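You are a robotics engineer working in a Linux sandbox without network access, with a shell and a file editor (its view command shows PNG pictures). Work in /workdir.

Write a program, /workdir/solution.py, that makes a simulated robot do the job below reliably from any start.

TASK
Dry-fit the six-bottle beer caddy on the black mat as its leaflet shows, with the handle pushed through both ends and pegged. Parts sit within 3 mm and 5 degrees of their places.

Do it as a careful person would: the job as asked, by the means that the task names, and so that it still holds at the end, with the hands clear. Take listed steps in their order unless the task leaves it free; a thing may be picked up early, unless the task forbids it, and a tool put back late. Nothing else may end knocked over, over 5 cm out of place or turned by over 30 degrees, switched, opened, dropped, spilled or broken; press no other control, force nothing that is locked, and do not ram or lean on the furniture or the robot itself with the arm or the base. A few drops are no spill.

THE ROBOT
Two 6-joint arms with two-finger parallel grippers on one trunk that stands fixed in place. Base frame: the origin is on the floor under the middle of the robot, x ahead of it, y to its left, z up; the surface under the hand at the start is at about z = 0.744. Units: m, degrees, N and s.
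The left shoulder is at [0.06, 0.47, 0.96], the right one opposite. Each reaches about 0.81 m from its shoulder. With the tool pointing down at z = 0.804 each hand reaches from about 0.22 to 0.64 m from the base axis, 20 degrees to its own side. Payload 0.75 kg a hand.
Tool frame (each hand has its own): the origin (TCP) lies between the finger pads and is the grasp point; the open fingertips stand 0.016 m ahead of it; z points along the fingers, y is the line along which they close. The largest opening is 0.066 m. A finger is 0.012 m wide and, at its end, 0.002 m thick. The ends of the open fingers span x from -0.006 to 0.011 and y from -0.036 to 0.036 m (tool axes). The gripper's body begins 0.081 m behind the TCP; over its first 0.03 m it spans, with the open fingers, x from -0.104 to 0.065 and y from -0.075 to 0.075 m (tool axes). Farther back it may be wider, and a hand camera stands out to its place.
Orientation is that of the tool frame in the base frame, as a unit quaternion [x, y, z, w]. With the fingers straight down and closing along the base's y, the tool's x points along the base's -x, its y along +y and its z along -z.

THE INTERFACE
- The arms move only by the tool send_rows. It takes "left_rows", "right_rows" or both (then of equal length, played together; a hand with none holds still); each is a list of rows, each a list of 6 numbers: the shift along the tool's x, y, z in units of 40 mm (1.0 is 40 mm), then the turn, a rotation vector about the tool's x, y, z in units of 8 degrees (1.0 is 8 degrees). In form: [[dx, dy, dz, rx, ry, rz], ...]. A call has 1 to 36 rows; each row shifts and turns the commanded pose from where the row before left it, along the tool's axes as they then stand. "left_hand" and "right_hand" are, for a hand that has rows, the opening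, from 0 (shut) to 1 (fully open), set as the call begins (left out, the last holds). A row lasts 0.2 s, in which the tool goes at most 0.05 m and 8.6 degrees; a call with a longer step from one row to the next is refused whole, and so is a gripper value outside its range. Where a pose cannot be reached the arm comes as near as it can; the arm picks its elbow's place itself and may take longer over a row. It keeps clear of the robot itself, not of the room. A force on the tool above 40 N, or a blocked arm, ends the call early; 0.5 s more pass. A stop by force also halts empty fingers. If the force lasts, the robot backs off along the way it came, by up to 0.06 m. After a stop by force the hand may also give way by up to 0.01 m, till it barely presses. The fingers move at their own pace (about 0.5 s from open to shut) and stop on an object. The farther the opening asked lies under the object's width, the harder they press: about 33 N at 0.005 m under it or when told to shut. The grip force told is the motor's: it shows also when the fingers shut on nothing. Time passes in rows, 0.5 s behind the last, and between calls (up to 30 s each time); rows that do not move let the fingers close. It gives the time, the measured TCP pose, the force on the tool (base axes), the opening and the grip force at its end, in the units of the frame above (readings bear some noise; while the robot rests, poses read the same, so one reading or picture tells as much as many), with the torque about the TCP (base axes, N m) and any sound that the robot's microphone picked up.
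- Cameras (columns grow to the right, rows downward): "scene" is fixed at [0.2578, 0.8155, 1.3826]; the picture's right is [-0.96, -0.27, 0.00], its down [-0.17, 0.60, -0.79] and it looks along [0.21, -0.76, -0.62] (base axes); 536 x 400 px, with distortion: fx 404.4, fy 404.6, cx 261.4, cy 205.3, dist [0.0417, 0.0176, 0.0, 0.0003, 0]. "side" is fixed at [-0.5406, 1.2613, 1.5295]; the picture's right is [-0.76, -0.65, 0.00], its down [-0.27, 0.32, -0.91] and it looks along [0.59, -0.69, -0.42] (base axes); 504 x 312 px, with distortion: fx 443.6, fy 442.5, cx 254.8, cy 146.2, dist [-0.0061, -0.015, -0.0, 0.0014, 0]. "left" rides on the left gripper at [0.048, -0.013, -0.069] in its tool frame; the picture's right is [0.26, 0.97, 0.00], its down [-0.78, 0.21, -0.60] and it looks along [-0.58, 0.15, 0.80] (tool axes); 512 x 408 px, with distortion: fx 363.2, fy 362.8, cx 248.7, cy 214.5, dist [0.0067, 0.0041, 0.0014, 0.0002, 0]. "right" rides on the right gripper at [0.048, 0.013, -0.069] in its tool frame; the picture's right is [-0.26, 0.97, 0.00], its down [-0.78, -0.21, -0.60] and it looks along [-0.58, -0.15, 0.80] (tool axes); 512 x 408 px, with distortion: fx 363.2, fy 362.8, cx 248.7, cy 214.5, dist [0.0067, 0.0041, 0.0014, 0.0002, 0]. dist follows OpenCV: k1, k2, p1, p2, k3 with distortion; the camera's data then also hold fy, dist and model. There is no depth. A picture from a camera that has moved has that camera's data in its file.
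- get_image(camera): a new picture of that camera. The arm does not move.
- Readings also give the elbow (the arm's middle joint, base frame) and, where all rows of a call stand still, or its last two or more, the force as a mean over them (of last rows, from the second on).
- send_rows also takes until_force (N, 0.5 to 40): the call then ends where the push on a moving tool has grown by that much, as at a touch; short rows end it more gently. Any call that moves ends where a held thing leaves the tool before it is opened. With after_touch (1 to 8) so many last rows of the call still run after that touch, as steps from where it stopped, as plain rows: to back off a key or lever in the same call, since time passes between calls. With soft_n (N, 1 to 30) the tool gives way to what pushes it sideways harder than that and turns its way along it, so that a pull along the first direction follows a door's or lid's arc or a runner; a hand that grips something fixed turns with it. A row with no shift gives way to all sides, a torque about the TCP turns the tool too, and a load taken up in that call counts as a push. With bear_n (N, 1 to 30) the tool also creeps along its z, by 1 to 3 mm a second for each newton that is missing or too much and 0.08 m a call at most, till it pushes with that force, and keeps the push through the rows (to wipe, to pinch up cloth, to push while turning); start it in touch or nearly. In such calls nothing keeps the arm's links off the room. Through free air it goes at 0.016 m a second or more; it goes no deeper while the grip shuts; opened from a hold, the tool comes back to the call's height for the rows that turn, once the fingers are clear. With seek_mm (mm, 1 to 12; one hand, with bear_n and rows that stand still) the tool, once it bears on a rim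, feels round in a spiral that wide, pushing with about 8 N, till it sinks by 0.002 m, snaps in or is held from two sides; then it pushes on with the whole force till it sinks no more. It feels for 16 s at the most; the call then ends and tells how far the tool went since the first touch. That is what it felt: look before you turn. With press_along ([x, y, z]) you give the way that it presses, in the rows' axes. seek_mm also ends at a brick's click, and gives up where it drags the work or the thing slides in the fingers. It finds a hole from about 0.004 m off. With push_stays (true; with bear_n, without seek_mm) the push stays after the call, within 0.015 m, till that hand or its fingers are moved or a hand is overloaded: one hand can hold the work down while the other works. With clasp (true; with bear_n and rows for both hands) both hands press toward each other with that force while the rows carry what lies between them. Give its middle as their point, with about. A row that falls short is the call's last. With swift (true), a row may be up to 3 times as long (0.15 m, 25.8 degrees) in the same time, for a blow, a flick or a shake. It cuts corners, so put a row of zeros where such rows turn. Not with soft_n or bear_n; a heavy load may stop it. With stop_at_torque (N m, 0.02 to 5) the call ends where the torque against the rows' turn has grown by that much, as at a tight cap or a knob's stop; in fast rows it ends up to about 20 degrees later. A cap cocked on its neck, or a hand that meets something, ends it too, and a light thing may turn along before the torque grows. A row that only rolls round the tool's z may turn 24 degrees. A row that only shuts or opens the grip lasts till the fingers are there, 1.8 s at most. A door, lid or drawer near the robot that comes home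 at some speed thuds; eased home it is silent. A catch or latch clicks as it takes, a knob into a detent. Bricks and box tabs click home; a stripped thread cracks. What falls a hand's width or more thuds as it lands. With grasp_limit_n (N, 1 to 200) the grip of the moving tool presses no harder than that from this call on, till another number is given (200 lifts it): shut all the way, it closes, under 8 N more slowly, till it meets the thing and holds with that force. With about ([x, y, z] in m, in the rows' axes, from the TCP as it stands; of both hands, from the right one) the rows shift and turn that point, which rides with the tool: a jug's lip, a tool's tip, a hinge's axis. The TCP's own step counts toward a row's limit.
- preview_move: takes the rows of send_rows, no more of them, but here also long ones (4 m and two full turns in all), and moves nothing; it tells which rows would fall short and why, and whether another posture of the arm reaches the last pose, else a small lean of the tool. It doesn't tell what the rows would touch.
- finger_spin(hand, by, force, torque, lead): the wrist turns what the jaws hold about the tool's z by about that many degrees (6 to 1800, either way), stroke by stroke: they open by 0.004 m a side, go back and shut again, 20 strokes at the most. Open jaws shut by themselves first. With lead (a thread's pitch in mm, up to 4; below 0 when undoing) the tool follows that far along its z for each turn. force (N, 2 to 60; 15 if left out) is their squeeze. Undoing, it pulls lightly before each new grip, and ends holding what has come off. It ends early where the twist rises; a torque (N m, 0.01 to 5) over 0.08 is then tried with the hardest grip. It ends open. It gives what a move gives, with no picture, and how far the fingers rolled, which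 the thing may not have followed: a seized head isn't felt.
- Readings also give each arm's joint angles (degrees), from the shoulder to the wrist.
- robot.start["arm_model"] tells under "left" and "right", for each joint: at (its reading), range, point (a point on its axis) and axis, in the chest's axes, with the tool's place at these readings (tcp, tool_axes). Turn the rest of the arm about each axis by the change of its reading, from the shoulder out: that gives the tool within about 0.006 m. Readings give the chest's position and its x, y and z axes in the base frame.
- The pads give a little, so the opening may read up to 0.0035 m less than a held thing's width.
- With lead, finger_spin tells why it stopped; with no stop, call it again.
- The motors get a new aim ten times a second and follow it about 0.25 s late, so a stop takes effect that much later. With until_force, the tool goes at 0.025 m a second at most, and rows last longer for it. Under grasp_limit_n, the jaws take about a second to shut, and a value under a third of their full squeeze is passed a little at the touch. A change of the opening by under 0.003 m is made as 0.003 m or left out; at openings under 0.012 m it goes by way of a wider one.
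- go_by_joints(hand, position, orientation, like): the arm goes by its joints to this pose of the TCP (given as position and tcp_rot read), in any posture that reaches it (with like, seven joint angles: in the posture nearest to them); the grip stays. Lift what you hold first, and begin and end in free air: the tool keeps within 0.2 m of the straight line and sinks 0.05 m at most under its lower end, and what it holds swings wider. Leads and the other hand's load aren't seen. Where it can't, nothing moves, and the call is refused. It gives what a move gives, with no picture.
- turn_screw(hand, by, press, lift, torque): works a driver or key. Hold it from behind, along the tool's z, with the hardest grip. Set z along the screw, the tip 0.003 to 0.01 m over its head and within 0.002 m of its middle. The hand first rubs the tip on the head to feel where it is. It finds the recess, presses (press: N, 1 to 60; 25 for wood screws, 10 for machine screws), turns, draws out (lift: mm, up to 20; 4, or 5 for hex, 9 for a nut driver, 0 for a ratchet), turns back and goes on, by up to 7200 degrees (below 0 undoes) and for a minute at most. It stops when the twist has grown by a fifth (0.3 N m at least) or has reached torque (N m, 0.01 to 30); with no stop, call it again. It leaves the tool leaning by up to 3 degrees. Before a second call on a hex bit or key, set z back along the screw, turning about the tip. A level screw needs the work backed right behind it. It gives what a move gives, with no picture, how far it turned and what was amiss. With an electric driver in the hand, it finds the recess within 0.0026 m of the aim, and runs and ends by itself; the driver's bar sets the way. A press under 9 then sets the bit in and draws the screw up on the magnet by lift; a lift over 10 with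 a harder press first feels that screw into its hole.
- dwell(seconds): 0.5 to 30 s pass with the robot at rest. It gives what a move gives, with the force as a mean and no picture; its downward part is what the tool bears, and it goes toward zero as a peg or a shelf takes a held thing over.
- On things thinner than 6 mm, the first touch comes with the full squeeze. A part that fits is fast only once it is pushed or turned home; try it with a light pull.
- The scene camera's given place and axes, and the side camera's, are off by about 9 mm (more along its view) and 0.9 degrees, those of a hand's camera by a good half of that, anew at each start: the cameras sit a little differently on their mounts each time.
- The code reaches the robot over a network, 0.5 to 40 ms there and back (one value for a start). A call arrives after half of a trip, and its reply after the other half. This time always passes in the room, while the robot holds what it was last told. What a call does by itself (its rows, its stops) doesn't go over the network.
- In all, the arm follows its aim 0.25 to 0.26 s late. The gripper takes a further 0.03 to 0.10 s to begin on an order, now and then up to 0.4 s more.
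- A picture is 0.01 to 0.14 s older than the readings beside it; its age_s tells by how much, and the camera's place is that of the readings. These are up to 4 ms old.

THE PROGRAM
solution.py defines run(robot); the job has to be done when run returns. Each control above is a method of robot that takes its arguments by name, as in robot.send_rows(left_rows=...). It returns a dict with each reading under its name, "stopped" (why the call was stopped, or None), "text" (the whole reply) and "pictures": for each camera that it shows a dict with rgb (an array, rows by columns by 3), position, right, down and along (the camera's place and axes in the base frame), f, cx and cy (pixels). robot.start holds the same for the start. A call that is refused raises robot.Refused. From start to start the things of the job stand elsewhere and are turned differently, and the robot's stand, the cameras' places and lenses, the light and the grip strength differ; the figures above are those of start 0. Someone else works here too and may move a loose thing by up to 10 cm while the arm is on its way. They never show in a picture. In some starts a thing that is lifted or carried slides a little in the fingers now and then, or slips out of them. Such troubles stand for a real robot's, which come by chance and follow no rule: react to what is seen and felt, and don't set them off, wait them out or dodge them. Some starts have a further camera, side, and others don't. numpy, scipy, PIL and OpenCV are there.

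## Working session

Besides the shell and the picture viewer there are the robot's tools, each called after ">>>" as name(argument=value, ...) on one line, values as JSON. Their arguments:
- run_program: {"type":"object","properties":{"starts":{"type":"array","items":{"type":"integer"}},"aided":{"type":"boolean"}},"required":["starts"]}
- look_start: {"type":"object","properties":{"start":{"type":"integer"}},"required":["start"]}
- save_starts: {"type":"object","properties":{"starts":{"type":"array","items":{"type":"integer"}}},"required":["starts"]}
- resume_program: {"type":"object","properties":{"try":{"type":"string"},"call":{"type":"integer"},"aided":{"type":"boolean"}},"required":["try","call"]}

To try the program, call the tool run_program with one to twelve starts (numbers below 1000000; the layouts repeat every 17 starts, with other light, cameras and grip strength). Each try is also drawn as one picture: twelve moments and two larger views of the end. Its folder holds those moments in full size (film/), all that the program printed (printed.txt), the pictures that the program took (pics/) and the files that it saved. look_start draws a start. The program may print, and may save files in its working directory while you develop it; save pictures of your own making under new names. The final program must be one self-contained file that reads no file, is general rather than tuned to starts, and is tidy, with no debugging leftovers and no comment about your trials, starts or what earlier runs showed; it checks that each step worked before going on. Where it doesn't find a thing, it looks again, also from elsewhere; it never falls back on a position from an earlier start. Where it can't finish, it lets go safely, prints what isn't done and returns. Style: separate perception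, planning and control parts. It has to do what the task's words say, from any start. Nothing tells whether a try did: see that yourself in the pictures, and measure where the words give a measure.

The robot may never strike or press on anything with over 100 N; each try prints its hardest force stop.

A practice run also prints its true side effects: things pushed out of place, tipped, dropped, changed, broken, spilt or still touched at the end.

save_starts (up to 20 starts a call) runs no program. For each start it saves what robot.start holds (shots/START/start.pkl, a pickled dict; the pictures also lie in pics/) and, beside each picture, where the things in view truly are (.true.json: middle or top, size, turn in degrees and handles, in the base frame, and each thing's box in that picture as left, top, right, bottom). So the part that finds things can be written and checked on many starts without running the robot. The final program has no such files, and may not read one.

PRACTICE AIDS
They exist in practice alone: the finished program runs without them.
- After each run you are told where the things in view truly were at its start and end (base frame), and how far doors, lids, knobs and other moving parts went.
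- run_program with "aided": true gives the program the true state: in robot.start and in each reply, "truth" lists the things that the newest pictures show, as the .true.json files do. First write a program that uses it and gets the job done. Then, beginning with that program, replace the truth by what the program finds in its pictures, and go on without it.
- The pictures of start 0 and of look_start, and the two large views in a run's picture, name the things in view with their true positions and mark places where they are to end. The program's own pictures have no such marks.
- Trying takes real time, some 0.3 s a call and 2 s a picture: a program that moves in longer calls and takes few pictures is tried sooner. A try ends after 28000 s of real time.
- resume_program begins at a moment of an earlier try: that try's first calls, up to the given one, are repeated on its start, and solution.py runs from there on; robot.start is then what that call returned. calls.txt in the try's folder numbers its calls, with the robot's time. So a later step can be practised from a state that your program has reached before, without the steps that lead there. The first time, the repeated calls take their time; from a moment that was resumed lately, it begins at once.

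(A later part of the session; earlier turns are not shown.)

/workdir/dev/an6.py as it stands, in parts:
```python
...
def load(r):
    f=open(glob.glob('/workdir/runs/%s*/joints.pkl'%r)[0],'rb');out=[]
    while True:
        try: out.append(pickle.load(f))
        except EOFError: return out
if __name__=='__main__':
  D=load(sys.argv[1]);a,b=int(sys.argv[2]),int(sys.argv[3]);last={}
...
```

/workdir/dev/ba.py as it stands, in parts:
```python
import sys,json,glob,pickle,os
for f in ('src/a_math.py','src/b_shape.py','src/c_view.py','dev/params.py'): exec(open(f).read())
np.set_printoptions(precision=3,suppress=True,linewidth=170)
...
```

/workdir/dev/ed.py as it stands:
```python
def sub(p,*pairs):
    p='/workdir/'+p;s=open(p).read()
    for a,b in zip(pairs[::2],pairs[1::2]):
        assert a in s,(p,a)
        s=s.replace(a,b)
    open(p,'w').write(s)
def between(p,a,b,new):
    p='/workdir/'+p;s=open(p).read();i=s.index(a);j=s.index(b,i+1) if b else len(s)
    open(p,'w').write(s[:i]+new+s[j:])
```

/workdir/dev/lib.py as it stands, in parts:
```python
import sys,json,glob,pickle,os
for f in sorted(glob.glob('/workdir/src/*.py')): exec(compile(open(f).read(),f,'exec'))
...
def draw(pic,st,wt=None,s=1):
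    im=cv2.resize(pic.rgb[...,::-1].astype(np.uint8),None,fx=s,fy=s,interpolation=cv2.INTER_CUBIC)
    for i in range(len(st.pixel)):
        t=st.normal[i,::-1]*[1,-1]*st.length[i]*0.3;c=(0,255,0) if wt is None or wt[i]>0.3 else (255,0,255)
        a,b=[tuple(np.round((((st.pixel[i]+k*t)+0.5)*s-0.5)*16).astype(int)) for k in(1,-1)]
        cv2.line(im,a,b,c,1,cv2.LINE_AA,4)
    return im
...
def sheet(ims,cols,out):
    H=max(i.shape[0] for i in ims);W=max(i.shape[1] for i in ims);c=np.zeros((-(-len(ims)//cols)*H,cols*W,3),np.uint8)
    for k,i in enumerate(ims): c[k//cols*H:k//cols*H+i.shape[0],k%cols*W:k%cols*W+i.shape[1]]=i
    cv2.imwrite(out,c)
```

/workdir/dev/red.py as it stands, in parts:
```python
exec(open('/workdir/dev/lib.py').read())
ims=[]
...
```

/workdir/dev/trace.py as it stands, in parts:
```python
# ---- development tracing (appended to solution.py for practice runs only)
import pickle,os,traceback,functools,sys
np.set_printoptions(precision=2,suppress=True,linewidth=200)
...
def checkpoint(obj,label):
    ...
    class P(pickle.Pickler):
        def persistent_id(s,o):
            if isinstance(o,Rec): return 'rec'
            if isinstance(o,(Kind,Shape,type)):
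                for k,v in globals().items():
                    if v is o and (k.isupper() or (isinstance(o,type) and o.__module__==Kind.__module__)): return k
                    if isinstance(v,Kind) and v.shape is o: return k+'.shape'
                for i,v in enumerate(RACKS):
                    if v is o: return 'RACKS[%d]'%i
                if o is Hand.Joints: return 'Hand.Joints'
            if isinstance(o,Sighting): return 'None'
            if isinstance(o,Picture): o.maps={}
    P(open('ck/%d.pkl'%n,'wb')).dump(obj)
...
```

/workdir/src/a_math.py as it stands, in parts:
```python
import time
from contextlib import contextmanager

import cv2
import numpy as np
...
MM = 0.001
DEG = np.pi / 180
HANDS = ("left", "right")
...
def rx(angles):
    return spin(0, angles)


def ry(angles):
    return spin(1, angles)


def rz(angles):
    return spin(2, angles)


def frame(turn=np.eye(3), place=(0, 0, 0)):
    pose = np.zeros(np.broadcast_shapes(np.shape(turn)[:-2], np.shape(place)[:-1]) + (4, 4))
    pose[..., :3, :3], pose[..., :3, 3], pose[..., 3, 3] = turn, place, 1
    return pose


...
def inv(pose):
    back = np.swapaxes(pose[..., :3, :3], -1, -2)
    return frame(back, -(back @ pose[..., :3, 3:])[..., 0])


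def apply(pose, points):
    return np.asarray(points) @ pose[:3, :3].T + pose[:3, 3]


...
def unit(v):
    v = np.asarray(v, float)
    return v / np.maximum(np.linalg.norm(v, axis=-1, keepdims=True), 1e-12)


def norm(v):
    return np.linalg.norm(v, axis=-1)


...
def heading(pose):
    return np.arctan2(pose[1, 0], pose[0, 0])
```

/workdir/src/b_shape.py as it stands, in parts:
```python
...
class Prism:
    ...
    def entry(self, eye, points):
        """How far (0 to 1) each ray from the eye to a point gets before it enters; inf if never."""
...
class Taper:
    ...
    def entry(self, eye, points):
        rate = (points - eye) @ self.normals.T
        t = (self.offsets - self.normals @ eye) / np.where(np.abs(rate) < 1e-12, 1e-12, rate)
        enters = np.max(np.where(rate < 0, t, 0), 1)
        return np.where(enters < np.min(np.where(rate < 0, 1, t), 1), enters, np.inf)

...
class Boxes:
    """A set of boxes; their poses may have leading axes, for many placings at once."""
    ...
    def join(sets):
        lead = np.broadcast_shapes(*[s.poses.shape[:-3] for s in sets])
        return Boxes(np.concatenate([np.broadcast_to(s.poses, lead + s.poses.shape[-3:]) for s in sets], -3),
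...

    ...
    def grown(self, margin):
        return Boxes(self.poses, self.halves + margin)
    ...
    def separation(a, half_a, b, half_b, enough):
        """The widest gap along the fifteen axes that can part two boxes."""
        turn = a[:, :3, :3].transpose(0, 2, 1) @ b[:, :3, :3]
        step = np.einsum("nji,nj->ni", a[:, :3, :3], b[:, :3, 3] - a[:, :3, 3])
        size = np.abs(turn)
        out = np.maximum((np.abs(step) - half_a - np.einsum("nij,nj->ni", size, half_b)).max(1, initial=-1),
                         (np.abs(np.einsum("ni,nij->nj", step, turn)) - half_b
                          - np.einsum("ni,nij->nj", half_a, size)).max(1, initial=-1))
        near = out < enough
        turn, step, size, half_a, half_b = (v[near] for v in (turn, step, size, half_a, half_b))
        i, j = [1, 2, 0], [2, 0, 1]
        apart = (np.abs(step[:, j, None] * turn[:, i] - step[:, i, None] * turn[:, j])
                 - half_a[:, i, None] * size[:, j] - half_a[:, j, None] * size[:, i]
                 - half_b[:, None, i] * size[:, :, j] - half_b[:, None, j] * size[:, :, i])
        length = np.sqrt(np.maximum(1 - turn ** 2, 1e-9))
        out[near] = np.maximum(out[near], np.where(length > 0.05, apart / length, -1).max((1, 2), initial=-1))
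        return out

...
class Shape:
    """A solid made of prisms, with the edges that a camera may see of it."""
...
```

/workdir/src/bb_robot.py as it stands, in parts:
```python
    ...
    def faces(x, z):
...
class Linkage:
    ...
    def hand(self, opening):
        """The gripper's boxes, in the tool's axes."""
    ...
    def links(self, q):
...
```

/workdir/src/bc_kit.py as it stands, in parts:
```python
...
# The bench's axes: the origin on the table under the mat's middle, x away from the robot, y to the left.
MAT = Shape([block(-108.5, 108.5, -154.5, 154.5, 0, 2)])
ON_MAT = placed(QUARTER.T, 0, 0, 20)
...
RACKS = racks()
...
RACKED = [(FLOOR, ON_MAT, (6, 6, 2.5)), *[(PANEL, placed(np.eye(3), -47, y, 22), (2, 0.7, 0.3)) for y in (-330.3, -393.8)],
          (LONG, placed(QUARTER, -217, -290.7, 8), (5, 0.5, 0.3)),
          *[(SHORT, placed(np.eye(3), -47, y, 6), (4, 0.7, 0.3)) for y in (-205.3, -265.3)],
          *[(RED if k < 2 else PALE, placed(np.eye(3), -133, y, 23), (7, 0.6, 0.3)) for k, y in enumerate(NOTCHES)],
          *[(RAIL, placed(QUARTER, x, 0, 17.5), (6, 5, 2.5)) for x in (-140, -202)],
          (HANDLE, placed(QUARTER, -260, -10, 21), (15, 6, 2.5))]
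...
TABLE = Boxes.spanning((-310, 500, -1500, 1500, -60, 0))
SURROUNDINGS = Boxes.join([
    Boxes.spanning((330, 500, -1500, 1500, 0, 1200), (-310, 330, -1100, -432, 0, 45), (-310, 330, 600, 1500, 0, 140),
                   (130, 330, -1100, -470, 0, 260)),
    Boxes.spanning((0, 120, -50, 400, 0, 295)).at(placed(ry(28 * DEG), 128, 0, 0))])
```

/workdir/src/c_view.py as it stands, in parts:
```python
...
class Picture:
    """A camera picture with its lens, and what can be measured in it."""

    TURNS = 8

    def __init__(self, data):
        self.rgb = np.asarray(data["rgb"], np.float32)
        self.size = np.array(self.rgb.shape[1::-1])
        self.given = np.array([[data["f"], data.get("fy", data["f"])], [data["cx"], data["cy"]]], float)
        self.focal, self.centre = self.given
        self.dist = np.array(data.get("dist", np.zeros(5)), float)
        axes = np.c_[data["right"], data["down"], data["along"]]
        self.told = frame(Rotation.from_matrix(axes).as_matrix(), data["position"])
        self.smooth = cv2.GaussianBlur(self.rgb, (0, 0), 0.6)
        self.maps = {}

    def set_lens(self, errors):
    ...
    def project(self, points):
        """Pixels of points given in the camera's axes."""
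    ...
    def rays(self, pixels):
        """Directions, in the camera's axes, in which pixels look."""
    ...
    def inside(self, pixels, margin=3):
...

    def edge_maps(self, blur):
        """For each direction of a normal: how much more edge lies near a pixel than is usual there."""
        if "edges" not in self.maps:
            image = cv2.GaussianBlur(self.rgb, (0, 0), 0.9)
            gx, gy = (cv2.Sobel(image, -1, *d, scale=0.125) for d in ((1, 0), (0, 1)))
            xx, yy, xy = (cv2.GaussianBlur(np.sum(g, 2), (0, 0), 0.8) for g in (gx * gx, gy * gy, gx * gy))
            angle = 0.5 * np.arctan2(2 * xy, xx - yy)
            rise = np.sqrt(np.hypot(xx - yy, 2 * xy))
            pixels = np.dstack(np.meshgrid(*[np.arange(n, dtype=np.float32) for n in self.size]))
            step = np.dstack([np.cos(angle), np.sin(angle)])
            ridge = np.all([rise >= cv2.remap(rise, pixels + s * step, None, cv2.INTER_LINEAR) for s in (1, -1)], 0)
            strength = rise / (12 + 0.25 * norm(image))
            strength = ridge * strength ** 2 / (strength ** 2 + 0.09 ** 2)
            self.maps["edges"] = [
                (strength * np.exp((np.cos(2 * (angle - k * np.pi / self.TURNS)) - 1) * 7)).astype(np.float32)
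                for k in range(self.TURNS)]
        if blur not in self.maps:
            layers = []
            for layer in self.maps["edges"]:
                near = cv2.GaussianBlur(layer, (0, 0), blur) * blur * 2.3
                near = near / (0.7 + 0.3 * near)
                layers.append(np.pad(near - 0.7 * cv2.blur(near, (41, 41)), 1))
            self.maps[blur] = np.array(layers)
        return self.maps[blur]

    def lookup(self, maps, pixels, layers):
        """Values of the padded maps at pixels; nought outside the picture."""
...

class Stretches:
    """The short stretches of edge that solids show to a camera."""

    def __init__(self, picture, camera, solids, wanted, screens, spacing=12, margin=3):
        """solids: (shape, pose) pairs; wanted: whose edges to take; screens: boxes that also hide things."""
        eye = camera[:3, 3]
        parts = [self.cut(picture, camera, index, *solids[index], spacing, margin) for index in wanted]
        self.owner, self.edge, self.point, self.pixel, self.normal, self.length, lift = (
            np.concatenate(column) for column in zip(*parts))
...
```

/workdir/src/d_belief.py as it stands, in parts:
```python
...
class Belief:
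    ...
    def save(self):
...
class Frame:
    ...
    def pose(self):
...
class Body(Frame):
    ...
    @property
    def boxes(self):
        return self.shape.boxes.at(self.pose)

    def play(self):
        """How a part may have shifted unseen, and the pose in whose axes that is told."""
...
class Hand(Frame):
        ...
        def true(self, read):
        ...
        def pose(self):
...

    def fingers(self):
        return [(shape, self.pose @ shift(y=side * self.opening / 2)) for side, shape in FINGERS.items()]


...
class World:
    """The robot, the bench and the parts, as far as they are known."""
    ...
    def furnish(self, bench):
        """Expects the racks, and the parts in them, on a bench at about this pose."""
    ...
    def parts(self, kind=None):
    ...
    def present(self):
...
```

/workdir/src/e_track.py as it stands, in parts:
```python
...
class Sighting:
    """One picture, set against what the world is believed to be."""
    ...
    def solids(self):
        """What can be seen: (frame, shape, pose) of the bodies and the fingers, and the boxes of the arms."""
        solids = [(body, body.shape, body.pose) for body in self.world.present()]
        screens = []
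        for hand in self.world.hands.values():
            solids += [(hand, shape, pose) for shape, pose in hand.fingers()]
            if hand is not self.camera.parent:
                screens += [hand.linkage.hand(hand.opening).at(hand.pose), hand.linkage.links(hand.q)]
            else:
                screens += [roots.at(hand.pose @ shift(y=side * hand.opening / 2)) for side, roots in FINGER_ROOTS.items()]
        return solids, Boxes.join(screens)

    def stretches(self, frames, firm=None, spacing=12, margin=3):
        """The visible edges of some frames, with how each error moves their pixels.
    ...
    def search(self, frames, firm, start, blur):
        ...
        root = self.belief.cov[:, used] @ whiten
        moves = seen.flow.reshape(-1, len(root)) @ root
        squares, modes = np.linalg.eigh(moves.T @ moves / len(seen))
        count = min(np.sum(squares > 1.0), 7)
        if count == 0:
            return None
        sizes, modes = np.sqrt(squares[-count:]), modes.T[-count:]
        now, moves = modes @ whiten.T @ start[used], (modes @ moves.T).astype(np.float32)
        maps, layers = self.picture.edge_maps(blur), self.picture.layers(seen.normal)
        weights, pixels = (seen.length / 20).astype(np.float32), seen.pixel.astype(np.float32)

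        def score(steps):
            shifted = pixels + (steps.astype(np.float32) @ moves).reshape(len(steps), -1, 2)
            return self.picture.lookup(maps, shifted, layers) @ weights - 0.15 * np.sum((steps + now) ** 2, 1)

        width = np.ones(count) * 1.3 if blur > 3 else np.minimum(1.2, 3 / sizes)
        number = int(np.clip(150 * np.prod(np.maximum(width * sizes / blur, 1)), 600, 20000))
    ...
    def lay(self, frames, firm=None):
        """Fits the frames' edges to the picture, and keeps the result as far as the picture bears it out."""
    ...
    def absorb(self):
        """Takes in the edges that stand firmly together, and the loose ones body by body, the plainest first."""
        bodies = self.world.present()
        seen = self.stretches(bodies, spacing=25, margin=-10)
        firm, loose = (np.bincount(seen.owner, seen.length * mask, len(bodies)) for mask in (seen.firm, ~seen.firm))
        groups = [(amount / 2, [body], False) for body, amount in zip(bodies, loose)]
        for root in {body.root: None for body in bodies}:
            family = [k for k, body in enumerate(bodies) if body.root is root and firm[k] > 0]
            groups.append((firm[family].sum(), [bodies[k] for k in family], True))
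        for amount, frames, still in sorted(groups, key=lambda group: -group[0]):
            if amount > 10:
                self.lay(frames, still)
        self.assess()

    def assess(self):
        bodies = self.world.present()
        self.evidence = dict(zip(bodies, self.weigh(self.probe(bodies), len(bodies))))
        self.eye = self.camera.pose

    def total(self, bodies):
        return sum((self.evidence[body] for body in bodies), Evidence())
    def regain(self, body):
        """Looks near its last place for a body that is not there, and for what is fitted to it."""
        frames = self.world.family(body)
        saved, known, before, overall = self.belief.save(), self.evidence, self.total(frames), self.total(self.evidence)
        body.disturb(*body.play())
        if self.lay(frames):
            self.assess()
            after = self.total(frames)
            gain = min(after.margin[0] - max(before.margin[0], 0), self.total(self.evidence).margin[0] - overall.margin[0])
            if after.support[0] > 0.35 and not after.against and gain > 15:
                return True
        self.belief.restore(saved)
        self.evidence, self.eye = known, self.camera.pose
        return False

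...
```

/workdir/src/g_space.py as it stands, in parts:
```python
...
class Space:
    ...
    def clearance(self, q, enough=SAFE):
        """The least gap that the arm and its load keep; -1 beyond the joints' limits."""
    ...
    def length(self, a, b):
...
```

View /workdir/v/a.png

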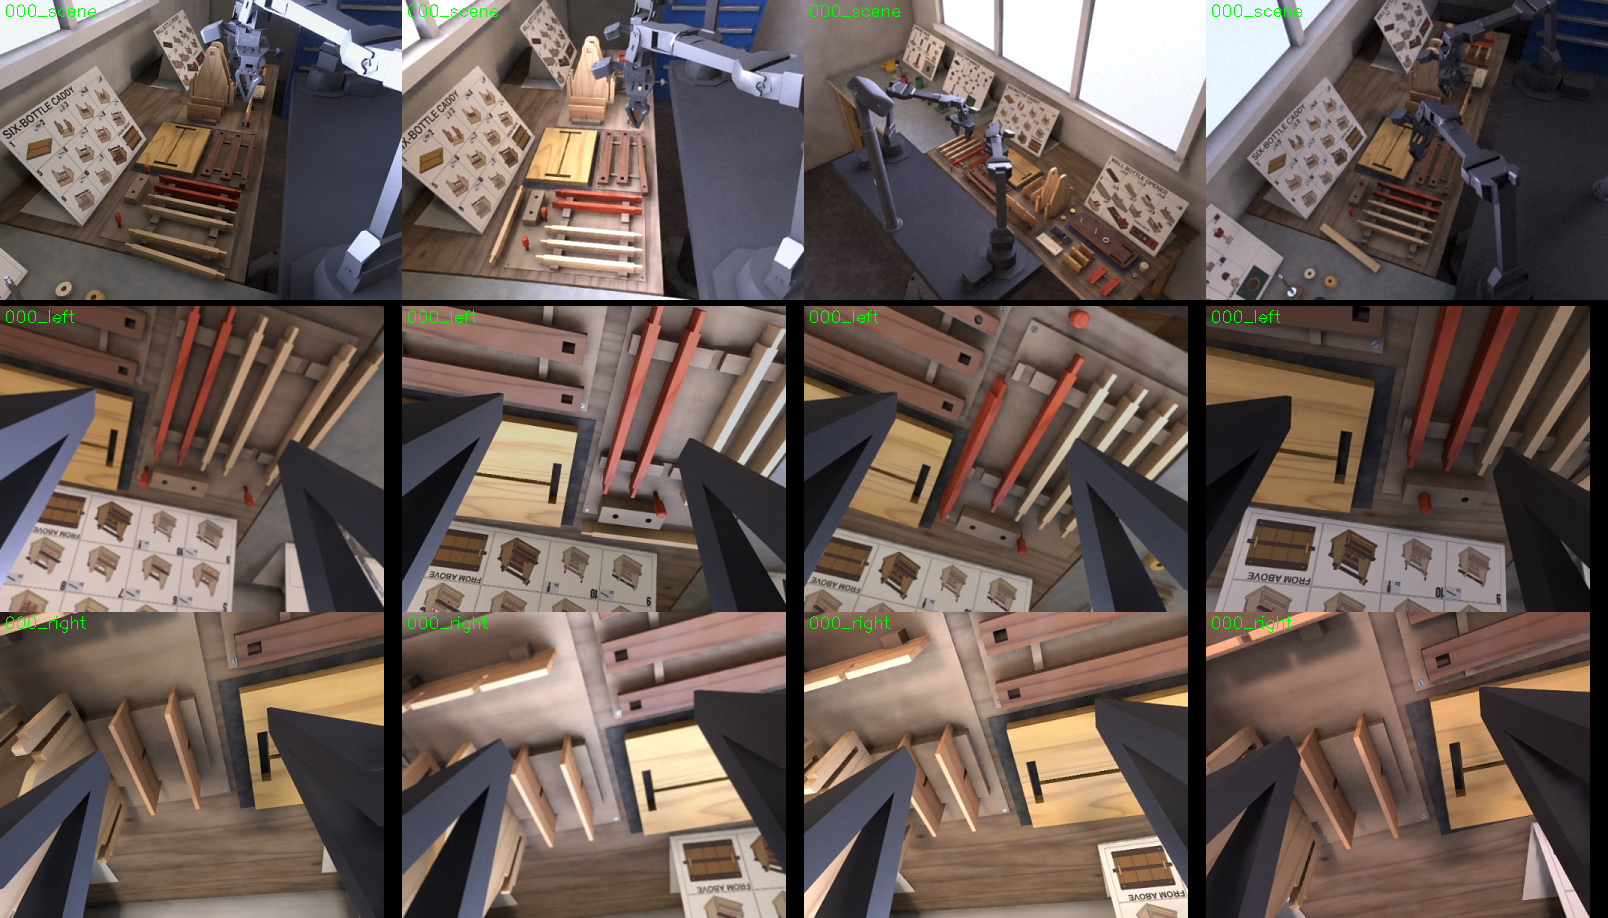

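```bash
cd /workdir; cp -r src src_bak_ctx5; python3 - <<'E'
exec(open('dev/ed.py').read())
# ---- Picture: edges become a class of their own
between('src/c_view.py','    def edge_maps(self, blur):','class Stretches:','''    @cached_property
    def edges(self):
        image = cv2.GaussianBlur(self.rgb, (0, 0), 0.9)
        gx, gy = (cv2.Sobel(image, -1, *d, scale=0.125) for d in ((1, 0), (0, 1)))
        xx, yy, xy = (cv2.GaussianBlur(np.sum(g, 2), (0, 0), 0.8) for g in (gx * gx, gy * gy, gx * gy))
        angle = 0.5 * np.arctan2(2 * xy, xx - yy)
        rise = np.sqrt(np.hypot(xx - yy, 2 * xy))
        pixels = np.dstack(np.meshgrid(*[np.arange(n, dtype=np.float32) for n in self.size]))
        step = np.dstack([np.cos(angle), np.sin(angle)])
        ridge = np.all([rise >= cv2.remap(rise, pixels + s * step, None, cv2.INTER_LINEAR) for s in (1, -1)], 0)
        strength = rise / (12 + 0.25 * norm(image))
        return Edges(ridge * strength ** 2 / (strength ** 2 + 0.09 ** 2), angle)

    @cached_property
    def redness(self):
        """From -1 to 1: whether a pixel has the red of the painted parts."""
        red, green, blue = np.moveaxis(np.log(self.smooth + 4), 2, 0)
        return np.clip((red - 1.5 * green + 0.5 * blue - 0.43) / 0.12, -1, 1)


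class Edges:
    """The thin edges of a picture: their strength, and the direction of their normal."""

    TURNS = 8

    def __init__(self, strength, angle):
        self.strength, self.angle, self.maps = strength, angle, {}

    def layers(self, normals):
        return np.round(np.arctan2(normals[..., 1], normals[..., 0]) * self.TURNS / np.pi).astype(np.int32) % self.TURNS

    def near(self, pixels, layers, blur):
        """How much more edge of a direction lies near each pixel than is usual there; nought outside the picture."""
        if blur not in self.maps:
            self.maps[blur] = np.array([self.layer(k * np.pi / self.TURNS, blur) for k in range(self.TURNS)])
        maps = self.maps[blur]
        u = np.clip(pixels[..., 0] + 1.5, 0, maps.shape[2] - 1).astype(np.int32)
        v = np.clip(pixels[..., 1] + 1.5, 0, maps.shape[1] - 1).astype(np.int32)
        return maps.ravel()[(layers * maps.shape[1] + v) * maps.shape[2] + u]

    def layer(self, angle, blur):
        along = self.strength * np.exp((np.cos(2 * (self.angle - angle)) - 1) * 7)
        near = cv2.GaussianBlur(along.astype(np.float32), (0, 0), blur) * blur * 2.3
        near = near / (0.7 + 0.3 * near)
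        return np.pad(near - 0.7 * cv2.blur(near, (41, 41)), 1)


''')
sub('src/c_view.py','''    TURNS = 8

    def __init__(self, data):''','''    def __init__(self, data):''','''(0, 0), 0.6)
        self.maps = {}
''','''(0, 0), 0.6)
''')
sub('src/a_math.py','import time\nfrom contextlib import contextmanager\n','from contextlib import contextmanager\nfrom functools import cached_property\n')
sub('src/e_track.py','maps, layers = self.picture.edge_maps(blur), self.picture.layers(seen.normal)','layers = self.picture.edges.layers(seen.normal)',
'self.picture.lookup(maps, shifted, layers) @ weights','self.picture.edges.near(shifted, layers, blur) @ weights')
sub('dev/trace.py','import pickle,os','import time,pickle,os',"if isinstance(o,Picture): o.maps={}","if isinstance(o,Picture): vars(o).pop('edges',None)")
sub('dev/lib.py','import sys,json','import time,sys,json')
E
cat > src/f_find.py <<'E'


# ---------------------------------------------------------------- perception: finding what is not where it was

class Marks:
    """Points spread evenly along the edges of a solid."""

    def __init__(self, edges, soft, count):
        lengths = norm(edges[:, 1] - edges[:, 0])
        ends = np.cumsum(lengths)
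        at = (np.arange(count) + 0.5) * ends[-1] / count
        row = np.searchsorted(ends, at)
        along = unit(edges[row, 1] - edges[row, 0])
        self.point, self.step = edges[row, 1] - along * (ends[row] - at)[:, None], along * ends[-1] / count
        self.faces, self.soft = edges[row, 2:], soft[row]
        self.inner = self.point - 2.5 * MM * self.faces.sum(1)

    def shown(self, eyes):
        """For each place of an eye, the marks that are turned toward it."""
        first, second = (eyes @ face.T > np.sum(face * self.point, 1) for face in self.faces.transpose(1, 0, 2))
        return np.where(self.soft, first != second, first | second)


class Clue:
    """What one picture shows besides the things that are known."""

    CELL, FAR = 4, 5.0

    def __init__(self, picture, eye, screens, bodies=(), ground=None):
        """screens: boxes in whose outline nothing can be told; ground: boxes on which things may lie."""
        self.picture, self.eye = picture, eye
        cells = np.dstack(np.meshgrid(*[np.arange(0, n, self.CELL) + self.CELL / 2 for n in picture.size]))
        ends = apply(eye, picture.rays(cells).reshape(-1, 3) * self.FAR)

        def depth(sets):
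            shares = np.min([np.ones(len(ends)), *[boxes.entry(eye[:3, 3], ends) for boxes in sets]], 0)
            fine = np.kron(shares.reshape(cells.shape[:2]), np.ones((self.CELL, self.CELL)))
            return fine[:picture.size[1], :picture.size[0]].astype(np.float32) * self.FAR

        screened = depth([screens])
        self.depth = np.minimum(screened, depth([body.boxes for body in bodies] + ([ground] if ground else [])))
        unknown = (screened > self.depth).astype(np.uint8) if ground else np.ones(screened.shape, np.uint8)
        if bodies:
            known = Stretches(picture, eye, [(body.shape, body.pose) for body in bodies], range(len(bodies)), screens, margin=-5)
            halves = known.normal[:, ::-1] * [0.5, -0.5] * known.length[:, None]
            cv2.polylines(unknown, np.round(np.stack([known.pixel - halves, known.pixel + halves], 1)).astype(np.int32), False, 0, 3)
        self.edges = Edges(picture.edges.strength * unknown, picture.edges.angle)
        painted = depth([body.boxes.grown(2 * MM) for body in bodies if body.kind and body.kind.red])
        self.red = np.where((painted <= self.depth) & (painted < self.FAR), np.minimum(picture.redness, 0), picture.redness)

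    def pixels(self, points):
        """The pixels of points in the camera's axes, their indices, and whether the points are in sight."""
        pixels = self.picture.project(points)
        u, v = np.moveaxis(np.clip(pixels + 0.5, 0, self.picture.size - 1).astype(np.int32), -1, 0)
        clear = (points[..., 2] > 0.03) & (points[..., 2] < self.depth[v, u] * 1.02 + 4 * MM)
        return pixels, (v, u), clear & self.picture.inside(pixels)

    def score(self, marks, poses, blur, red=None):
        """How much edge (pixels) speaks for each pose of a solid, less what speaks against it."""
        if len(poses) > 1000:
            return np.concatenate([self.score(marks, some, blur, red) for some in np.array_split(poses, len(poses) // 500)])
        to_camera = inv(self.eye) @ poses
        turns, places = to_camera[:, :3, :3].transpose(0, 2, 1), to_camera[:, None, :3, 3]
        shown = marks.shown(inv(to_camera)[:, :3, 3])
        points = (marks.point @ turns + places)[shown]
        pixels, _, clear = self.pixels(points)
        shown[shown], points, pixels = clear, points[clear], pixels[clear]
        steps = (marks.step @ turns)[shown]
        steps = (steps[:, :2] - points[:, :2] * steps[:, 2:] / points[:, 2:]) / points[:, 2:] * self.picture.focal
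        values = self.edges.near(pixels, self.edges.layers(steps[:, ::-1] * [1, -1]), blur) - 0.2
        if red is not None:
            colour = self.red[self.pixels((marks.inner @ turns + places)[shown])[1]]
            values += 0.5 * colour if red else -0.5 * np.maximum(colour, 0)
        return np.bincount(np.nonzero(shown)[0], values * norm(steps), len(poses))

    def guesses(self, marks, turns, red, rng):
        """Poses, with these turns up to a heading, that lay some mark on some edge and rest about on what lies behind."""
        weights = self.edges.strength ** 2 * (self.depth < self.FAR)
        if red:
            weights = weights * np.maximum(cv2.dilate(self.red, np.ones((5, 5))), 0.002)
        count = len(turns)
        v, u = np.divmod(np.searchsorted(np.cumsum(weights, dtype=float), rng.random(count) * weights.sum(dtype=float) * 0.9999), weights.shape[1])
        along = np.c_[-np.sin(self.edges.angle[v, u]), np.cos(self.edges.angle[v, u])]
        ray, beside = (self.picture.rays(np.c_[u, v] + step) @ self.eye[:3, :3].T for step in (0.0, along))
        plane, mark = np.cross(ray, beside), rng.integers(len(marks.point), size=count)
        point, step = (np.einsum("nij,nj->ni", turns, column[mark]) for column in (marks.point, marks.step))
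        a, b = np.sum(plane[:, :2] * step[:, :2], 1), plane[:, 1] * step[:, 0] - plane[:, 0] * step[:, 1]
        either = np.arccos(np.clip(-plane[:, 2] * step[:, 2] / np.maximum(np.hypot(a, b), 1e-15), -1, 1))
        swing = rz(np.where(np.hypot(a, b) > 1e-12, np.arctan2(b, a) + either * rng.choice([-1, 1], count), rng.uniform(0, 7, count)))
        rise = point[:, 2] - (turns[:, 2] @ marks.point.T).min(1) + rng.normal(0, 12 * MM, count) * (rng.random(count) < 0.4)
        places = self.eye[:3, 3] + ray * (self.depth[v, u] - rise / np.maximum(-ray[:, 2], 0.2))[:, None]
        return frame(swing @ turns, places - np.einsum("nij,nj->ni", swing, point))


class Finder:
    """Searches pictures for a part, in whatever pose it lies."""

    def __init__(self, world, sightings):
        self.world, self.rng = world, np.random.default_rng()
        bodies, bench = [body for body in world.present() if not isinstance(body.parent, Hand)], world.bench.pose
        self.ground = Boxes.join([TABLE.at(bench), *[body.boxes for body in bodies]])
        self.clues = [Clue(each.picture, bench @ each.eye, Boxes.join([each.screens, SURROUNDINGS]).at(bench), bodies, TABLE.at(bench))
                      for each in sightings]

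    def turns(self, part, count):
        """Turns in which the part may have come to rest: as it was, on one of its sides, or leaning."""
        size = part.shape.high - part.shape.low
        sides = np.array([ry(-90 * DEG), ry(90 * DEG), rx(90 * DEG), rx(-90 * DEG), np.eye(3), rx(np.pi), part.pose[:3, :3]])
        odds = np.r_[np.repeat(1 / size, 2), np.sum(1 / size)]
        leans = self.rng.normal(0, 20 * DEG, (count, 3)) * (self.rng.random((count, 3)) < 0.25)
        return sides[self.rng.choice(7, count, p=odds / odds.sum())] @ Rotation.from_rotvec(leans).as_matrix()

    def score(self, part, marks, poses, blur):
        """What the pictures say for each pose; less if the part would float or stick in something."""
        score = sum(clue.score(marks, poses, blur, part.kind.red) for clue in self.clues)
        rows = score > 0
        clear = part.shape.boxes.at(poses[rows]).clearance(self.ground, 30 * MM)
        score[rows] /= 1 + np.where(clear > 0, (clear / (12 * MM)) ** 2, np.minimum((clear / (12 * MM)) ** 2, 0.6))
        return score

    def best(self, part):
        """The pose for which the pictures speak most, and by how much."""
        shape, rng = part.shape, self.rng
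        marks, poses = Marks(shape.edges, shape.soft, 130), []
        for clue in self.clues:
            guesses = clue.guesses(marks, self.turns(part, 5000), part.kind.red, rng)
            poses.append(guesses[np.argsort(-clue.score(marks, guesses, 4, part.kind.red))[:150]])
        poses = np.concatenate([*poses, part.pose[None]])
        scores = self.score(part, marks, poses, 4)
        size = shape.high - shape.low
        stride = np.r_[4 * MM + 0.06 * size, 12 * MM / np.sqrt(np.sum(size ** 2) - size ** 2)]
        for kept, blur, share in ((100, 4, 1), (70, 4, 1), (50, 4, 0.7), (30, 2.5, 0.6), (20, 2.5, 0.5), (12, 2.5, 0.3),
                                  (8, 1.5, 0.3), (6, 1.5, 0.2), (4, 1.5, 0.15), (3, 1.5, 0.1)):
            poses = poses[np.argsort(-scores)[:kept]]
            steps = rng.normal(size=(len(poses), 900 // kept, 6)) * stride * share
            steps *= (rng.random(steps.shape) < 0.45) * (np.arange(steps.shape[1]) > 0)[:, None]
            turns = Rotation.from_rotvec(steps[..., 3:].reshape(-1, 3)).as_matrix().reshape(*steps.shape[:2], 3, 3)
            heirs = poses[:, None] @ frame(turns, steps[..., :3] + shape.middle - turns @ shape.middle)
            scores = self.score(part, marks, heirs.reshape(-1, 4, 4), blur).reshape(len(poses), -1)
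            poses, scores = heirs[np.arange(len(poses)), np.argmax(scores, 1)], scores.max(1)
        return poses[np.argmax(scores)], scores.max()


def bench_guesses(world):
    """For each camera, the pose of the bench that fits its picture best."""
    solids = [(shape, np.eye(4)) for shape in (*RACKS, MAT)] + [(kind.shape, pose) for kind, pose, _ in RACKED]
    edges = np.vstack([shape.edges @ pose[:3, :3].T + np.outer([1, 1, 0, 0], pose[:3, 3]) for shape, pose in solids])
    soft, rng = np.concatenate([shape.soft for shape, _ in solids]), np.random.default_rng(0)
    marks, arms = Marks(edges, soft, 500), Boxes.join([hand.boxes() for hand in world.hands.values()])
    for name, picture in sorted(world.pictures.items(), key=lambda item: item[0] in HANDS):
        clue = Clue(picture, world.cameras[name].pose, arms)
        steps = rng.uniform([0.4, -0.3, -25 * DEG], [0.7, 0.3, 25 * DEG], (12000, 3))
        for blur, jitter in ((5, 12), (4, 6), (2.5, 3), (1.5, 1)):
            poses = frame(rz(steps[:, 2]), np.c_[steps[:, :2], np.full(len(steps), TABLE_HEIGHT)])
            order = np.argsort(-clue.score(marks, poses, blur))[:60]
            steps = np.repeat(steps[order], 20, 0) + rng.normal(size=(1200, 3)) * jitter * [MM, MM, 0.25 * DEG]
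        yield poses[order[0]]


def first_sight(start):
    """The world as the first pictures show it, and the sightings of it."""
    tried = []
    for bench in bench_guesses(World(start)):
        world = World(start)
        world.furnish(bench)
        sightings = [Sighting(world, name, world.pictures[name]) for name in sorted(world.pictures, key=HANDS.__contains__)]
        for sighting in sightings:
            if sighting.name in HANDS:
                sighting.lay([world.hands[sighting.name]])
            sighting.absorb()
        for sighting in sightings:
            sighting.assess()
        support = np.median([sighting.total(world.present()).support[0] for sighting in sightings])
        tried.append((support, world, sightings))
        if support > 0.4:
            break
    return max(tried, key=lambda each: each[0])
E
python3 - <<'E'
exec(open('/workdir/dev/ed.py').read())
sub('src/bc_kit.py',"MAT = Shape(","TABLE_HEIGHT = 0.74\nMAT = Shape(")
sub('src/d_belief.py','''    def fingers(self):''','''    def boxes(self):
        return Boxes.join([self.linkage.hand(self.opening).at(self.pose), self.linkage.links(self.q)])

    def fingers(self):''')
sub('src/e_track.py','''                screens += [hand.linkage.hand(hand.opening).at(hand.pose), hand.linkage.links(hand.q)]''','''                screens.append(hand.boxes())''',
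'''        self.eye = self.camera.pose

    def total''','''        to_bench, hands = inv(self.world.bench.pose), self.world.hands.values()
        carried = [body.boxes for body in bodies if body.parent in hands]
        fingers = [shape.boxes.at(pose) for hand in hands for shape, pose in hand.fingers()]
        self.eye = to_bench @ self.camera.pose
        self.screens = Boxes.join([self.solids()[1], *fingers, *carried]).grown(1.5 * MM).at(to_bench)

    def total''',
'''        self.evidence, self.eye = known, self.camera.pose
''','''        self.assess()
''','saved, known, before, overall = self.belief.save(), self.evidence, self.total','saved, before, overall = self.belief.save(), self.total')
E
cat > dev/t7.py <<'E'
exec(open('/workdir/dev/lib.py').read())
def truth(s):
    out={}
    for f in glob.glob(f'/workdir/shots/{s}/pics/*.true.json'):
        for t in json.load(open(f))['things']: out[(t['name'],tuple(t['centre']))]=t
    return list(out.values())
if __name__=='__main__':
  for s in map(int,sys.argv[1:]):
    st=pickle.load(open(f'/workdir/shots/{s}/start.pkl','rb'));t=time.time()
    W=World(st);print(s,[ (round(b[0,3],3),round(b[1,3],3),round(heading(b)/DEG,1)) for b in bench_guesses(W)].__repr__().replace('np.float64',''),'%.1fs'%(time.time()-t));t=time.time()
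    sup,W,S=first_sight(st);b=W.bench.pose
    print('   ',round(sup,2),b[:3,3],round(heading(b)/DEG,1),[(x.name,round(float(x.total(W.present()).support[0]),2)) for x in S],'%.1fs'%(time.time()-t))
E
python3 dev/t7.py 0 9 11 14
```

```text
0 [((0.559), (0.017), (-0.3)), ((0.541), (0.049), (-2.1)), ((0.549), (0.004), (-1.2)), ((0.535), (-0.01), (-1.6))] 4.6s
    0.46 [ 0.555 -0.003  0.739] 0.1 [('scene', 0.37), ('side', 0.28), ('right', 0.64), ('left', 0.56)] 2.9s
9 [((0.51), (-0.018), (1.2)), ((0.574), (0.004), (1.0)), ((0.54), (0.023), (1.0)), ((0.545), (-0.012), (-8.7))] 4.5s
    0.42 [ 0.553 -0.011  0.74 ] -0.0 [('scene', 0.16), ('side', 0.3), ('right', 0.61), ('left', 0.54)] 2.8s
11 [((0.567), (-0.085), (0.4)), ((0.544), (-0.102), (0.3)), ((0.54), (-0.11), (-0.4)), ((0.404), (-0.089), (2.2))] 4.6s
    0.49 [ 0.56 -0.1   0.74] 0.1 [('scene', 0.38), ('side', 0.34), ('right', 0.6), ('left', 0.62)] 3.0s
14 [((0.554), (0.118), (0.9)), ((0.551), (0.084), (-0.0)), ((0.552), (0.103), (2.5)), ((0.496), (0.113), (1.8))] 4.4s
    0.43 [0.556 0.101 0.74 ] 0.5 [('scene', 0.4), ('side', 0.35), ('right', 0.6), ('left', 0.46)] 2.6s
```

>>> save_starts(starts=[17,18,19,20,21,22,23,24,25,26,27,28,29,30,31,32,33,43,45,48])

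```text
shots/17: start.pkl, pics/000_scene.true.json, pics/000_right.true.json, pics/000_left.true.json, pics/000_side.true.json
shots/18: start.pkl, pics/000_scene.true.json, pics/000_right.true.json, pics/000_left.true.json, pics/000_side.true.json
shots/19: start.pkl, pics/000_scene.true.json, pics/000_right.true.json, pics/000_left.true.json, pics/000_side.true.json
shots/20: start.pkl, pics/000_scene.true.json, pics/000_right.true.json, pics/000_left.true.json, pics/000_side.true.json
shots/21: start.pkl, pics/000_scene.true.json, pics/000_right.true.json, pics/000_left.true.json, pics/000_side.true.json
shots/22: start.pkl, pics/000_scene.true.json, pics/000_right.true.json, pics/000_left.true.json, pics/000_side.true.json
shots/23: start.pkl, pics/000_scene.true.json, pics/000_right.true.json, pics/000_left.true.json, pics/000_side.true.json
shots/24: start.pkl, pics/000_scene.true.json, pics/000_right.true.json, pics/000_left.true.json, pics/000_side.true.json
shots/25: start.pkl, pics/000_scene.true.json, pics/000_right.true.json, pics/000_left.true.json, pics/000_side.true.json
shots/26: start.pkl, pics/000_scene.true.json, pics/000_right.true.json, pics/000_left.true.json, pics/000_side.true.json
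shots/27: start.pkl, pics/000_scene.true.json, pics/000_right.true.json, pics/000_left.true.json, pics/000_side.true.json
shots/28: start.pkl, pics/000_scene.true.json, pics/000_right.true.json, pics/000_left.true.json, pics/000_side.true.json
shots/29: start.pkl, pics/000_scene.true.json, pics/000_right.true.json, pics/000_left.true.json, pics/000_side.true.json
shots/30: start.pkl, pics/000_scene.true.json, pics/000_right.true.json, pics/000_left.true.json, pics/000_side.true.json
shots/31: start.pkl, pics/000_scene.true.json, pics/000_right.true.json, pics/000_left.true.json, pics/000_side.true.json
shots/32: start.pkl, pics/000_scene.true.json, pics/000_right.true.json, pics/000_left.true.json, pics/000_side.true.json
shots/33: start.pkl, pics/000_scene.true.json, pics/000_right.true.json, pics/000_left.true.json, pics/000_side.true.json
shots/43: start.pkl, pics/000_scene.true.json, pics/000_right.true.json, pics/000_left.true.json, pics/000_side.true.json
shots/45: start.pkl, pics/000_scene.true.json, pics/000_right.true.json, pics/000_left.true.json, pics/000_side.true.json
shots/48: start.pkl, pics/000_scene.true.json, pics/000_right.true.json, pics/000_left.true.json, pics/000_side.true.json
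```

```bash
cd /workdir; export OMP_NUM_THREADS=1 OPENBLAS_NUM_THREADS=1; (python3 dev/t7.py $(seq 0 16) > v/a.txt &  python3 dev/t7.py $(seq 17 33) 43 45 48 > v/b.txt; wait); cat v/a.txt v/b.txt | tr -d "()'"
```

```text
0 [0.559, 0.017, -0.3, 0.541, 0.049, -2.1, 0.549, 0.004, -1.2, 0.535, -0.01, -1.6] 4.9s
    0.46 [ 0.555 -0.003  0.739] 0.1 [scene, 0.37, side, 0.28, right, 0.64, left, 0.56] 3.2s
1 [0.557, -0.005, 0.3, 0.553, -0.011, -0.8, 0.549, -0.001, -0.3, 0.561, 0.021, 3.7] 4.9s
    0.49 [ 0.556 -0.005  0.739] 0.0 [scene, 0.37, side, 0.42, right, 0.61, left, 0.57] 3.4s
2 [0.559, -0.008, 0.3, 0.545, -0.004, -0.2, 0.552, 0.007, 1.9, 0.433, -0.264, 22.8] 4.7s
    0.53 [ 0.552 -0.001  0.739] -0.5 [scene, 0.44, side, 0.44, right, 0.61, left, 0.63] 3.1s
3 [0.534, -0.006, -0.1, 0.554, -0.001, 0.2, 0.379, 0.28, -18.9, 0.55, -0.029, -5.0] 4.6s
    0.48 [ 0.55  -0.002  0.741] -0.0 [scene, 0.36, side, 0.38, right, 0.57, left, 0.61] 2.9s
4 [0.557, 0.005, -0.6, 0.555, -0.011, 0.4, 0.548, -0.014, -0.7, 0.398, -0.282, 10.0] 4.7s
    0.51 [ 0.556 -0.006  0.742] -0.2 [scene, 0.44, side, 0.37, right, 0.59, left, 0.64] 3.2s
5 [0.557, -0.022, -1.2, 0.554, 0.004, 0.2, 0.542, -0.018, -2.1, 0.554, -0.028, -0.0] 4.6s
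    0.49 [ 0.557 -0.009  0.742] -0.5 [scene, 0.4, side, 0.4, right, 0.59, left, 0.58] 2.7s
6 [0.556, 0.001, -0.8, 0.566, -0.003, 1.2, 0.548, 0.003, 2.1, 0.549, -0.017, -3.7] 4.2s
    0.47 [ 0.555 -0.004  0.74 ] -0.1 [scene, 0.34, side, 0.35, right, 0.59, left, 0.59] 2.7s
7 [0.544, -0.004, -0.3, 0.546, -0.03, 0.6, 0.551, -0.002, 1.1, 0.558, -0.006, 0.5] 4.3s
    0.51 [ 0.552 -0.004  0.741] -0.3 [scene, 0.4, side, 0.31, right, 0.62, left, 0.62] 2.6s
8 [0.549, -0.03, 1.0, 0.566, 0.0, 1.9, 0.565, -0.006, -2.2, 0.527, -0.003, 0.8] 4.0s
    0.47 [ 0.553 -0.005  0.741] 0.2 [scene, 0.41, side, 0.4, right, 0.54, left, 0.57] 2.7s
9 [0.51, -0.018, 1.2, 0.574, 0.004, 1.0, 0.54, 0.023, 1.0, 0.545, -0.012, -8.7] 4.1s
    0.42 [ 0.552 -0.01   0.74 ] -0.0 [scene, 0.16, side, 0.3, right, 0.61, left, 0.54] 2.5s
10 [0.563, -0.026, 0.4, 0.543, -0.011, 0.5, 0.561, -0.003, 2.7, 0.528, -0.0, -2.1] 4.0s
    0.51 [ 0.555 -0.004  0.74 ] -0.2 [scene, 0.35, side, 0.41, right, 0.62, left, 0.63] 2.5s
11 [0.567, -0.085, 0.4, 0.544, -0.102, 0.3, 0.54, -0.11, -0.4, 0.404, -0.089, 2.2] 4.2s
    0.49 [ 0.56 -0.1   0.74] 0.1 [scene, 0.38, side, 0.34, right, 0.6, left, 0.62] 2.7s
12 [0.567, -0.012, 0.9, 0.546, -0.001, -0.4, 0.4, 0.247, -3.3, 0.444, -0.235, 20.6] 4.3s
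    0.42 [ 0.554 -0.005  0.739] 0.2 [scene, 0.34, side, 0.32, right, 0.5, left, 0.54] 2.7s
13 [0.547, -0.011, 0.0, 0.549, -0.012, -0.7, 0.416, 0.281, -14.6, 0.532, 0.011, 3.0] 3.9s
    0.37 [ 0.551 -0.     0.739] -0.2 [scene, 0.37, side, 0.36, right, 0.64, left, 0.27] 10.1s
14 [0.554, 0.118, 0.9, 0.551, 0.084, -0.0, 0.552, 0.103, 2.5, 0.496, 0.113, 1.8] 4.3s
    0.43 [0.557 0.101 0.74 ] 0.5 [scene, 0.4, side, 0.35, right, 0.59, left, 0.46] 2.5s
15 [0.556, -0.005, 0.6, 0.555, -0.004, 0.7, 0.546, 0.002, -0.7, 0.454, -0.285, 12.5] 4.2s
    0.43 [ 0.553 -0.003  0.739] 0.1 [scene, 0.26, side, 0.34, right, 0.59, left, 0.52] 2.5s
16 [0.543, 0.008, -0.8, 0.587, -0.075, 1.9, 0.554, 0.007, -3.5, 0.574, -0.013, -2.5] 4.3s
    0.49 [ 0.549 -0.007  0.739] -0.0 [scene, 0.39, side, 0.35, right, 0.61, left, 0.58] 2.9s
17 [0.561, -0.009, 0.6, 0.548, -0.016, 0.4, 0.539, 0.0, -0.3, 0.435, -0.268, 18.0] 4.7s
    0.47 [ 0.557 -0.007  0.738] 0.1 [scene, 0.32, side, 0.37, right, 0.58, left, 0.57] 3.2s
18 [0.558, 0.006, 0.3, 0.556, -0.001, 0.1, 0.538, -0.007, -0.7, 0.563, 0.019, 3.2] 4.9s
    0.51 [ 0.558 -0.001  0.74 ] 0.2 [scene, 0.46, side, 0.36, right, 0.6, left, 0.57] 3.4s
19 [0.571, 0.005, 0.9, 0.543, -0.004, 0.1, 0.556, 0.01, 2.1, 0.442, -0.226, 23.7] 4.6s
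    0.51 [0.556 0.002 0.739] 0.4 [scene, 0.37, side, 0.4, right, 0.64, left, 0.61] 3.0s
20 [0.576, -0.016, 1.1, 0.553, 0.004, 0.2, 0.566, -0.035, -1.0, 0.555, -0.026, -4.6] 4.8s
    0.43 [ 0.558 -0.002  0.74 ] 0.2 [scene, 0.33, side, 0.34, right, 0.52, left, 0.55] 2.9s
21 [0.549, 0.031, -0.6, 0.531, -0.008, -0.3, 0.541, -0.011, 0.2, 0.548, 0.012, -0.5] 4.6s
    0.5 [0.553 0.    0.74 ] 0.0 [scene, 0.43, side, 0.37, right, 0.56, left, 0.6] 2.9s
22 [0.565, 0.003, 1.4, 0.545, -0.012, -0.2, 0.539, -0.004, -1.8, 0.452, -0.299, 18.6] 4.7s
    0.53 [ 0.556 -0.004  0.74 ] 0.1 [scene, 0.42, side, 0.45, right, 0.62, left, 0.6] 2.8s
23 [0.577, -0.006, 0.6, 0.552, 0.013, 0.1, 0.552, 0.006, 1.8, 0.556, -0.006, -2.4] 4.4s
    0.47 [ 0.555 -0.004  0.74 ] -0.0 [scene, 0.38, side, 0.42, right, 0.61, left, 0.53] 2.7s
24 [0.549, -0.019, -0.5, 0.538, 0.004, -0.6, 0.552, 0.006, 1.2, 0.563, -0.003, 1.5] 4.2s
    0.49 [ 0.552 -0.006  0.74 ] -0.3 [scene, 0.38, side, 0.36, right, 0.6, left, 0.67] 2.4s
25 [0.581, 0.004, 0.4, 0.554, -0.002, 0.1, 0.554, -0.014, -2.0, 0.524, -0.004, 0.8] 4.1s
    0.5 [0.56  0.    0.739] -0.2 [scene, 0.39, side, 0.42, right, 0.57, left, 0.63] 2.7s
26 [0.541, 0.002, 0.7, 0.555, 0.002, 0.3, 0.536, 0.03, 0.7, 0.541, 0.001, -7.6] 4.3s
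    0.44 [ 0.556 -0.008  0.738] -0.2 [scene, 0.29, side, 0.38, right, 0.5, left, 0.53] 2.5s
27 [0.55, -0.011, -0.3, 0.565, 0.004, 0.7, 0.583, -0.004, 0.7, 0.526, 0.004, -2.0] 4.2s
    0.51 [ 0.553 -0.002  0.74 ] -0.2 [scene, 0.29, side, 0.41, right, 0.61, left, 0.61] 2.5s
28 [0.541, -0.12, -0.7, 0.566, -0.098, 0.8, 0.552, -0.102, -0.5, 0.554, -0.094, 0.2] 4.1s
    0.47 [ 0.552 -0.111  0.741] -0.3 [scene, 0.38, side, 0.35, right, 0.6, left, 0.57] 2.6s
29 [0.548, -0.01, -0.8, 0.552, -0.021, -0.1, 0.549, -0.009, -1.8, 0.55, -0.009, 1.9] 4.5s
    0.44 [ 0.552 -0.003  0.741] -0.1 [scene, 0.27, side, 0.35, right, 0.57, left, 0.53] 2.9s
30 [0.54, -0.006, 0.1, 0.572, -0.003, -0.2, 0.475, 0.293, 17.2, 0.437, -0.269, 22.7] 4.2s
    0.41 [0.55  0.002 0.739] 0.3 [scene, 0.32, side, 0.41, right, 0.59, left, 0.42] 2.7s
31 [0.584, 0.113, 0.6, 0.561, 0.092, 0.1, 0.546, 0.096, 2.2, 0.58, 0.102, 1.8] 4.3s
    0.49 [0.554 0.097 0.742] 0.1 [scene, 0.38, side, 0.36, right, 0.63, left, 0.6] 2.6s
32 [0.554, 0.012, 0.2, 0.553, -0.012, 0.4, 0.556, 0.0, -1.0, 0.545, -0.005, 3.4] 4.4s
    0.49 [0.552 0.    0.74 ] 0.1 [scene, 0.44, side, 0.33, right, 0.55, left, 0.53] 2.7s
33 [0.554, -0.006, -0.7, 0.549, 0.002, -0.1, 0.436, 0.289, -14.6, 0.554, -0.02, -2.6] 4.3s
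    0.53 [ 0.552 -0.011  0.737] -0.1 [scene, 0.43, side, 0.45, right, 0.6, left, 0.61] 2.9s
43 [0.561, 0.002, 0.2, 0.548, -0.007, -0.2, 0.535, 0.018, 0.4, 0.545, -0.011, -8.5] 4.6s
    0.49 [ 0.557 -0.008  0.74 ] -0.1 [scene, 0.45, side, 0.38, right, 0.59, left, 0.52] 2.8s
45 [0.533, -0.109, -0.1, 0.547, -0.1, -0.1, 0.552, -0.107, -1.7, 0.568, -0.087, 1.1] 4.3s
    0.51 [ 0.553 -0.106  0.74 ] -0.1 [scene, 0.4, side, 0.38, right, 0.61, left, 0.65] 2.9s
48 [0.542, 0.104, -0.3, 0.542, 0.106, 0.6, 0.548, 0.102, 2.1, 0.646, -0.122, 0.3] 4.4s
    0.4 [0.554 0.098 0.74 ] 0.0 [scene, 0.27, side, 0.33, right, 0.61, left, 0.48] 2.9s
```

```bash
cd /workdir; cat >> dev/lib.py <<'E'
def over(S,s=1,label=''):
    W=S.world;st=S.stretches(W.present()+list(W.hands.values()));im=draw(S.picture,st,None,s)
    cv2.putText(im,label,(4,20),0,.6,(0,255,255),2);return im
E
cat > dev/t8.py <<'E'
exec(open('/workdir/dev/lib.py').read())
ims=[]
for a in sys.argv[1:]:
    s,cam=a.split(':');st=pickle.load(open(f'/workdir/shots/{s}/start.pkl','rb'))
    sup,W,S=first_sight(st);x=[x for x in S if x.name==cam][0]
    print(a,[(b.kind.name[:6] if b.kind else 'fix',int(e.amount[0]),round(float(e.support[0]),2)) for b,e in x.evidence.items() if e.amount[0]>30])
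    ims.append(over(x,1.5,a))
sheet(ims,2,'/workdir/v/a.jpg')
E
python3 dev/t8.py 13:left 30:left 48:left 9:scene
```

```text
13:left [('fix', 1545, -0.05), ('fix', 418, 0.24), ('fix', 703, -0.08), ('floor', 1407, 0.2), ('red sl', 761, 0.5), ('red sl', 800, 0.55), ('pale s', 820, 0.58), ('pale s', 527, 0.57), ('pale s', 251, 0.59), ('pale s', 59, -0.17), ('top ra', 661, 0.27)]
30:left [('fix', 1663, 0.41), ('fix', 501, 0.37), ('fix', 690, 0.59), ('floor', 1184, 0.62), ('red sl', 648, 0.67), ('red sl', 705, 0.68), ('pale s', 653, 0.67), ('pale s', 642, 0.59), ('pale s', 428, 0.74), ('pale s', 300, -0.07), ('top ra', 881, 0.57), ('top ra', 304, 0.71)]
48:left [('fix', 1677, 0.38), ('fix', 343, 0.54), ('floor', 638, 0.58), ('red sl', 369, 0.68), ('red sl', 459, 0.56), ('pale s', 411, 0.52), ('pale s', 502, 0.68), ('pale s', 556, 0.66), ('pale s', 593, 0.02)]
9:scene [('fix', 243, -0.13), ('fix', 92, -0.07), ('fix', 441, 0.17), ('fix', 76, 0.39), ('floor', 264, 0.34), ('end pa', 173, 0.38), ('end pa', 241, 0.34), ('long d', 170, 0.41), ('short ', 113, 0.39), ('short ', 70, 0.5), ('red sl', 118, -0.16), ('red sl', 128, 0.06), ('pale s', 146, -0.07), ('pale s', 157, -0.01), ('pale s', 131, -0.01), ('pale s', 125, 0.1), ('top ra', 92, 0.07), ('handle', 95, 0.18)]
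```

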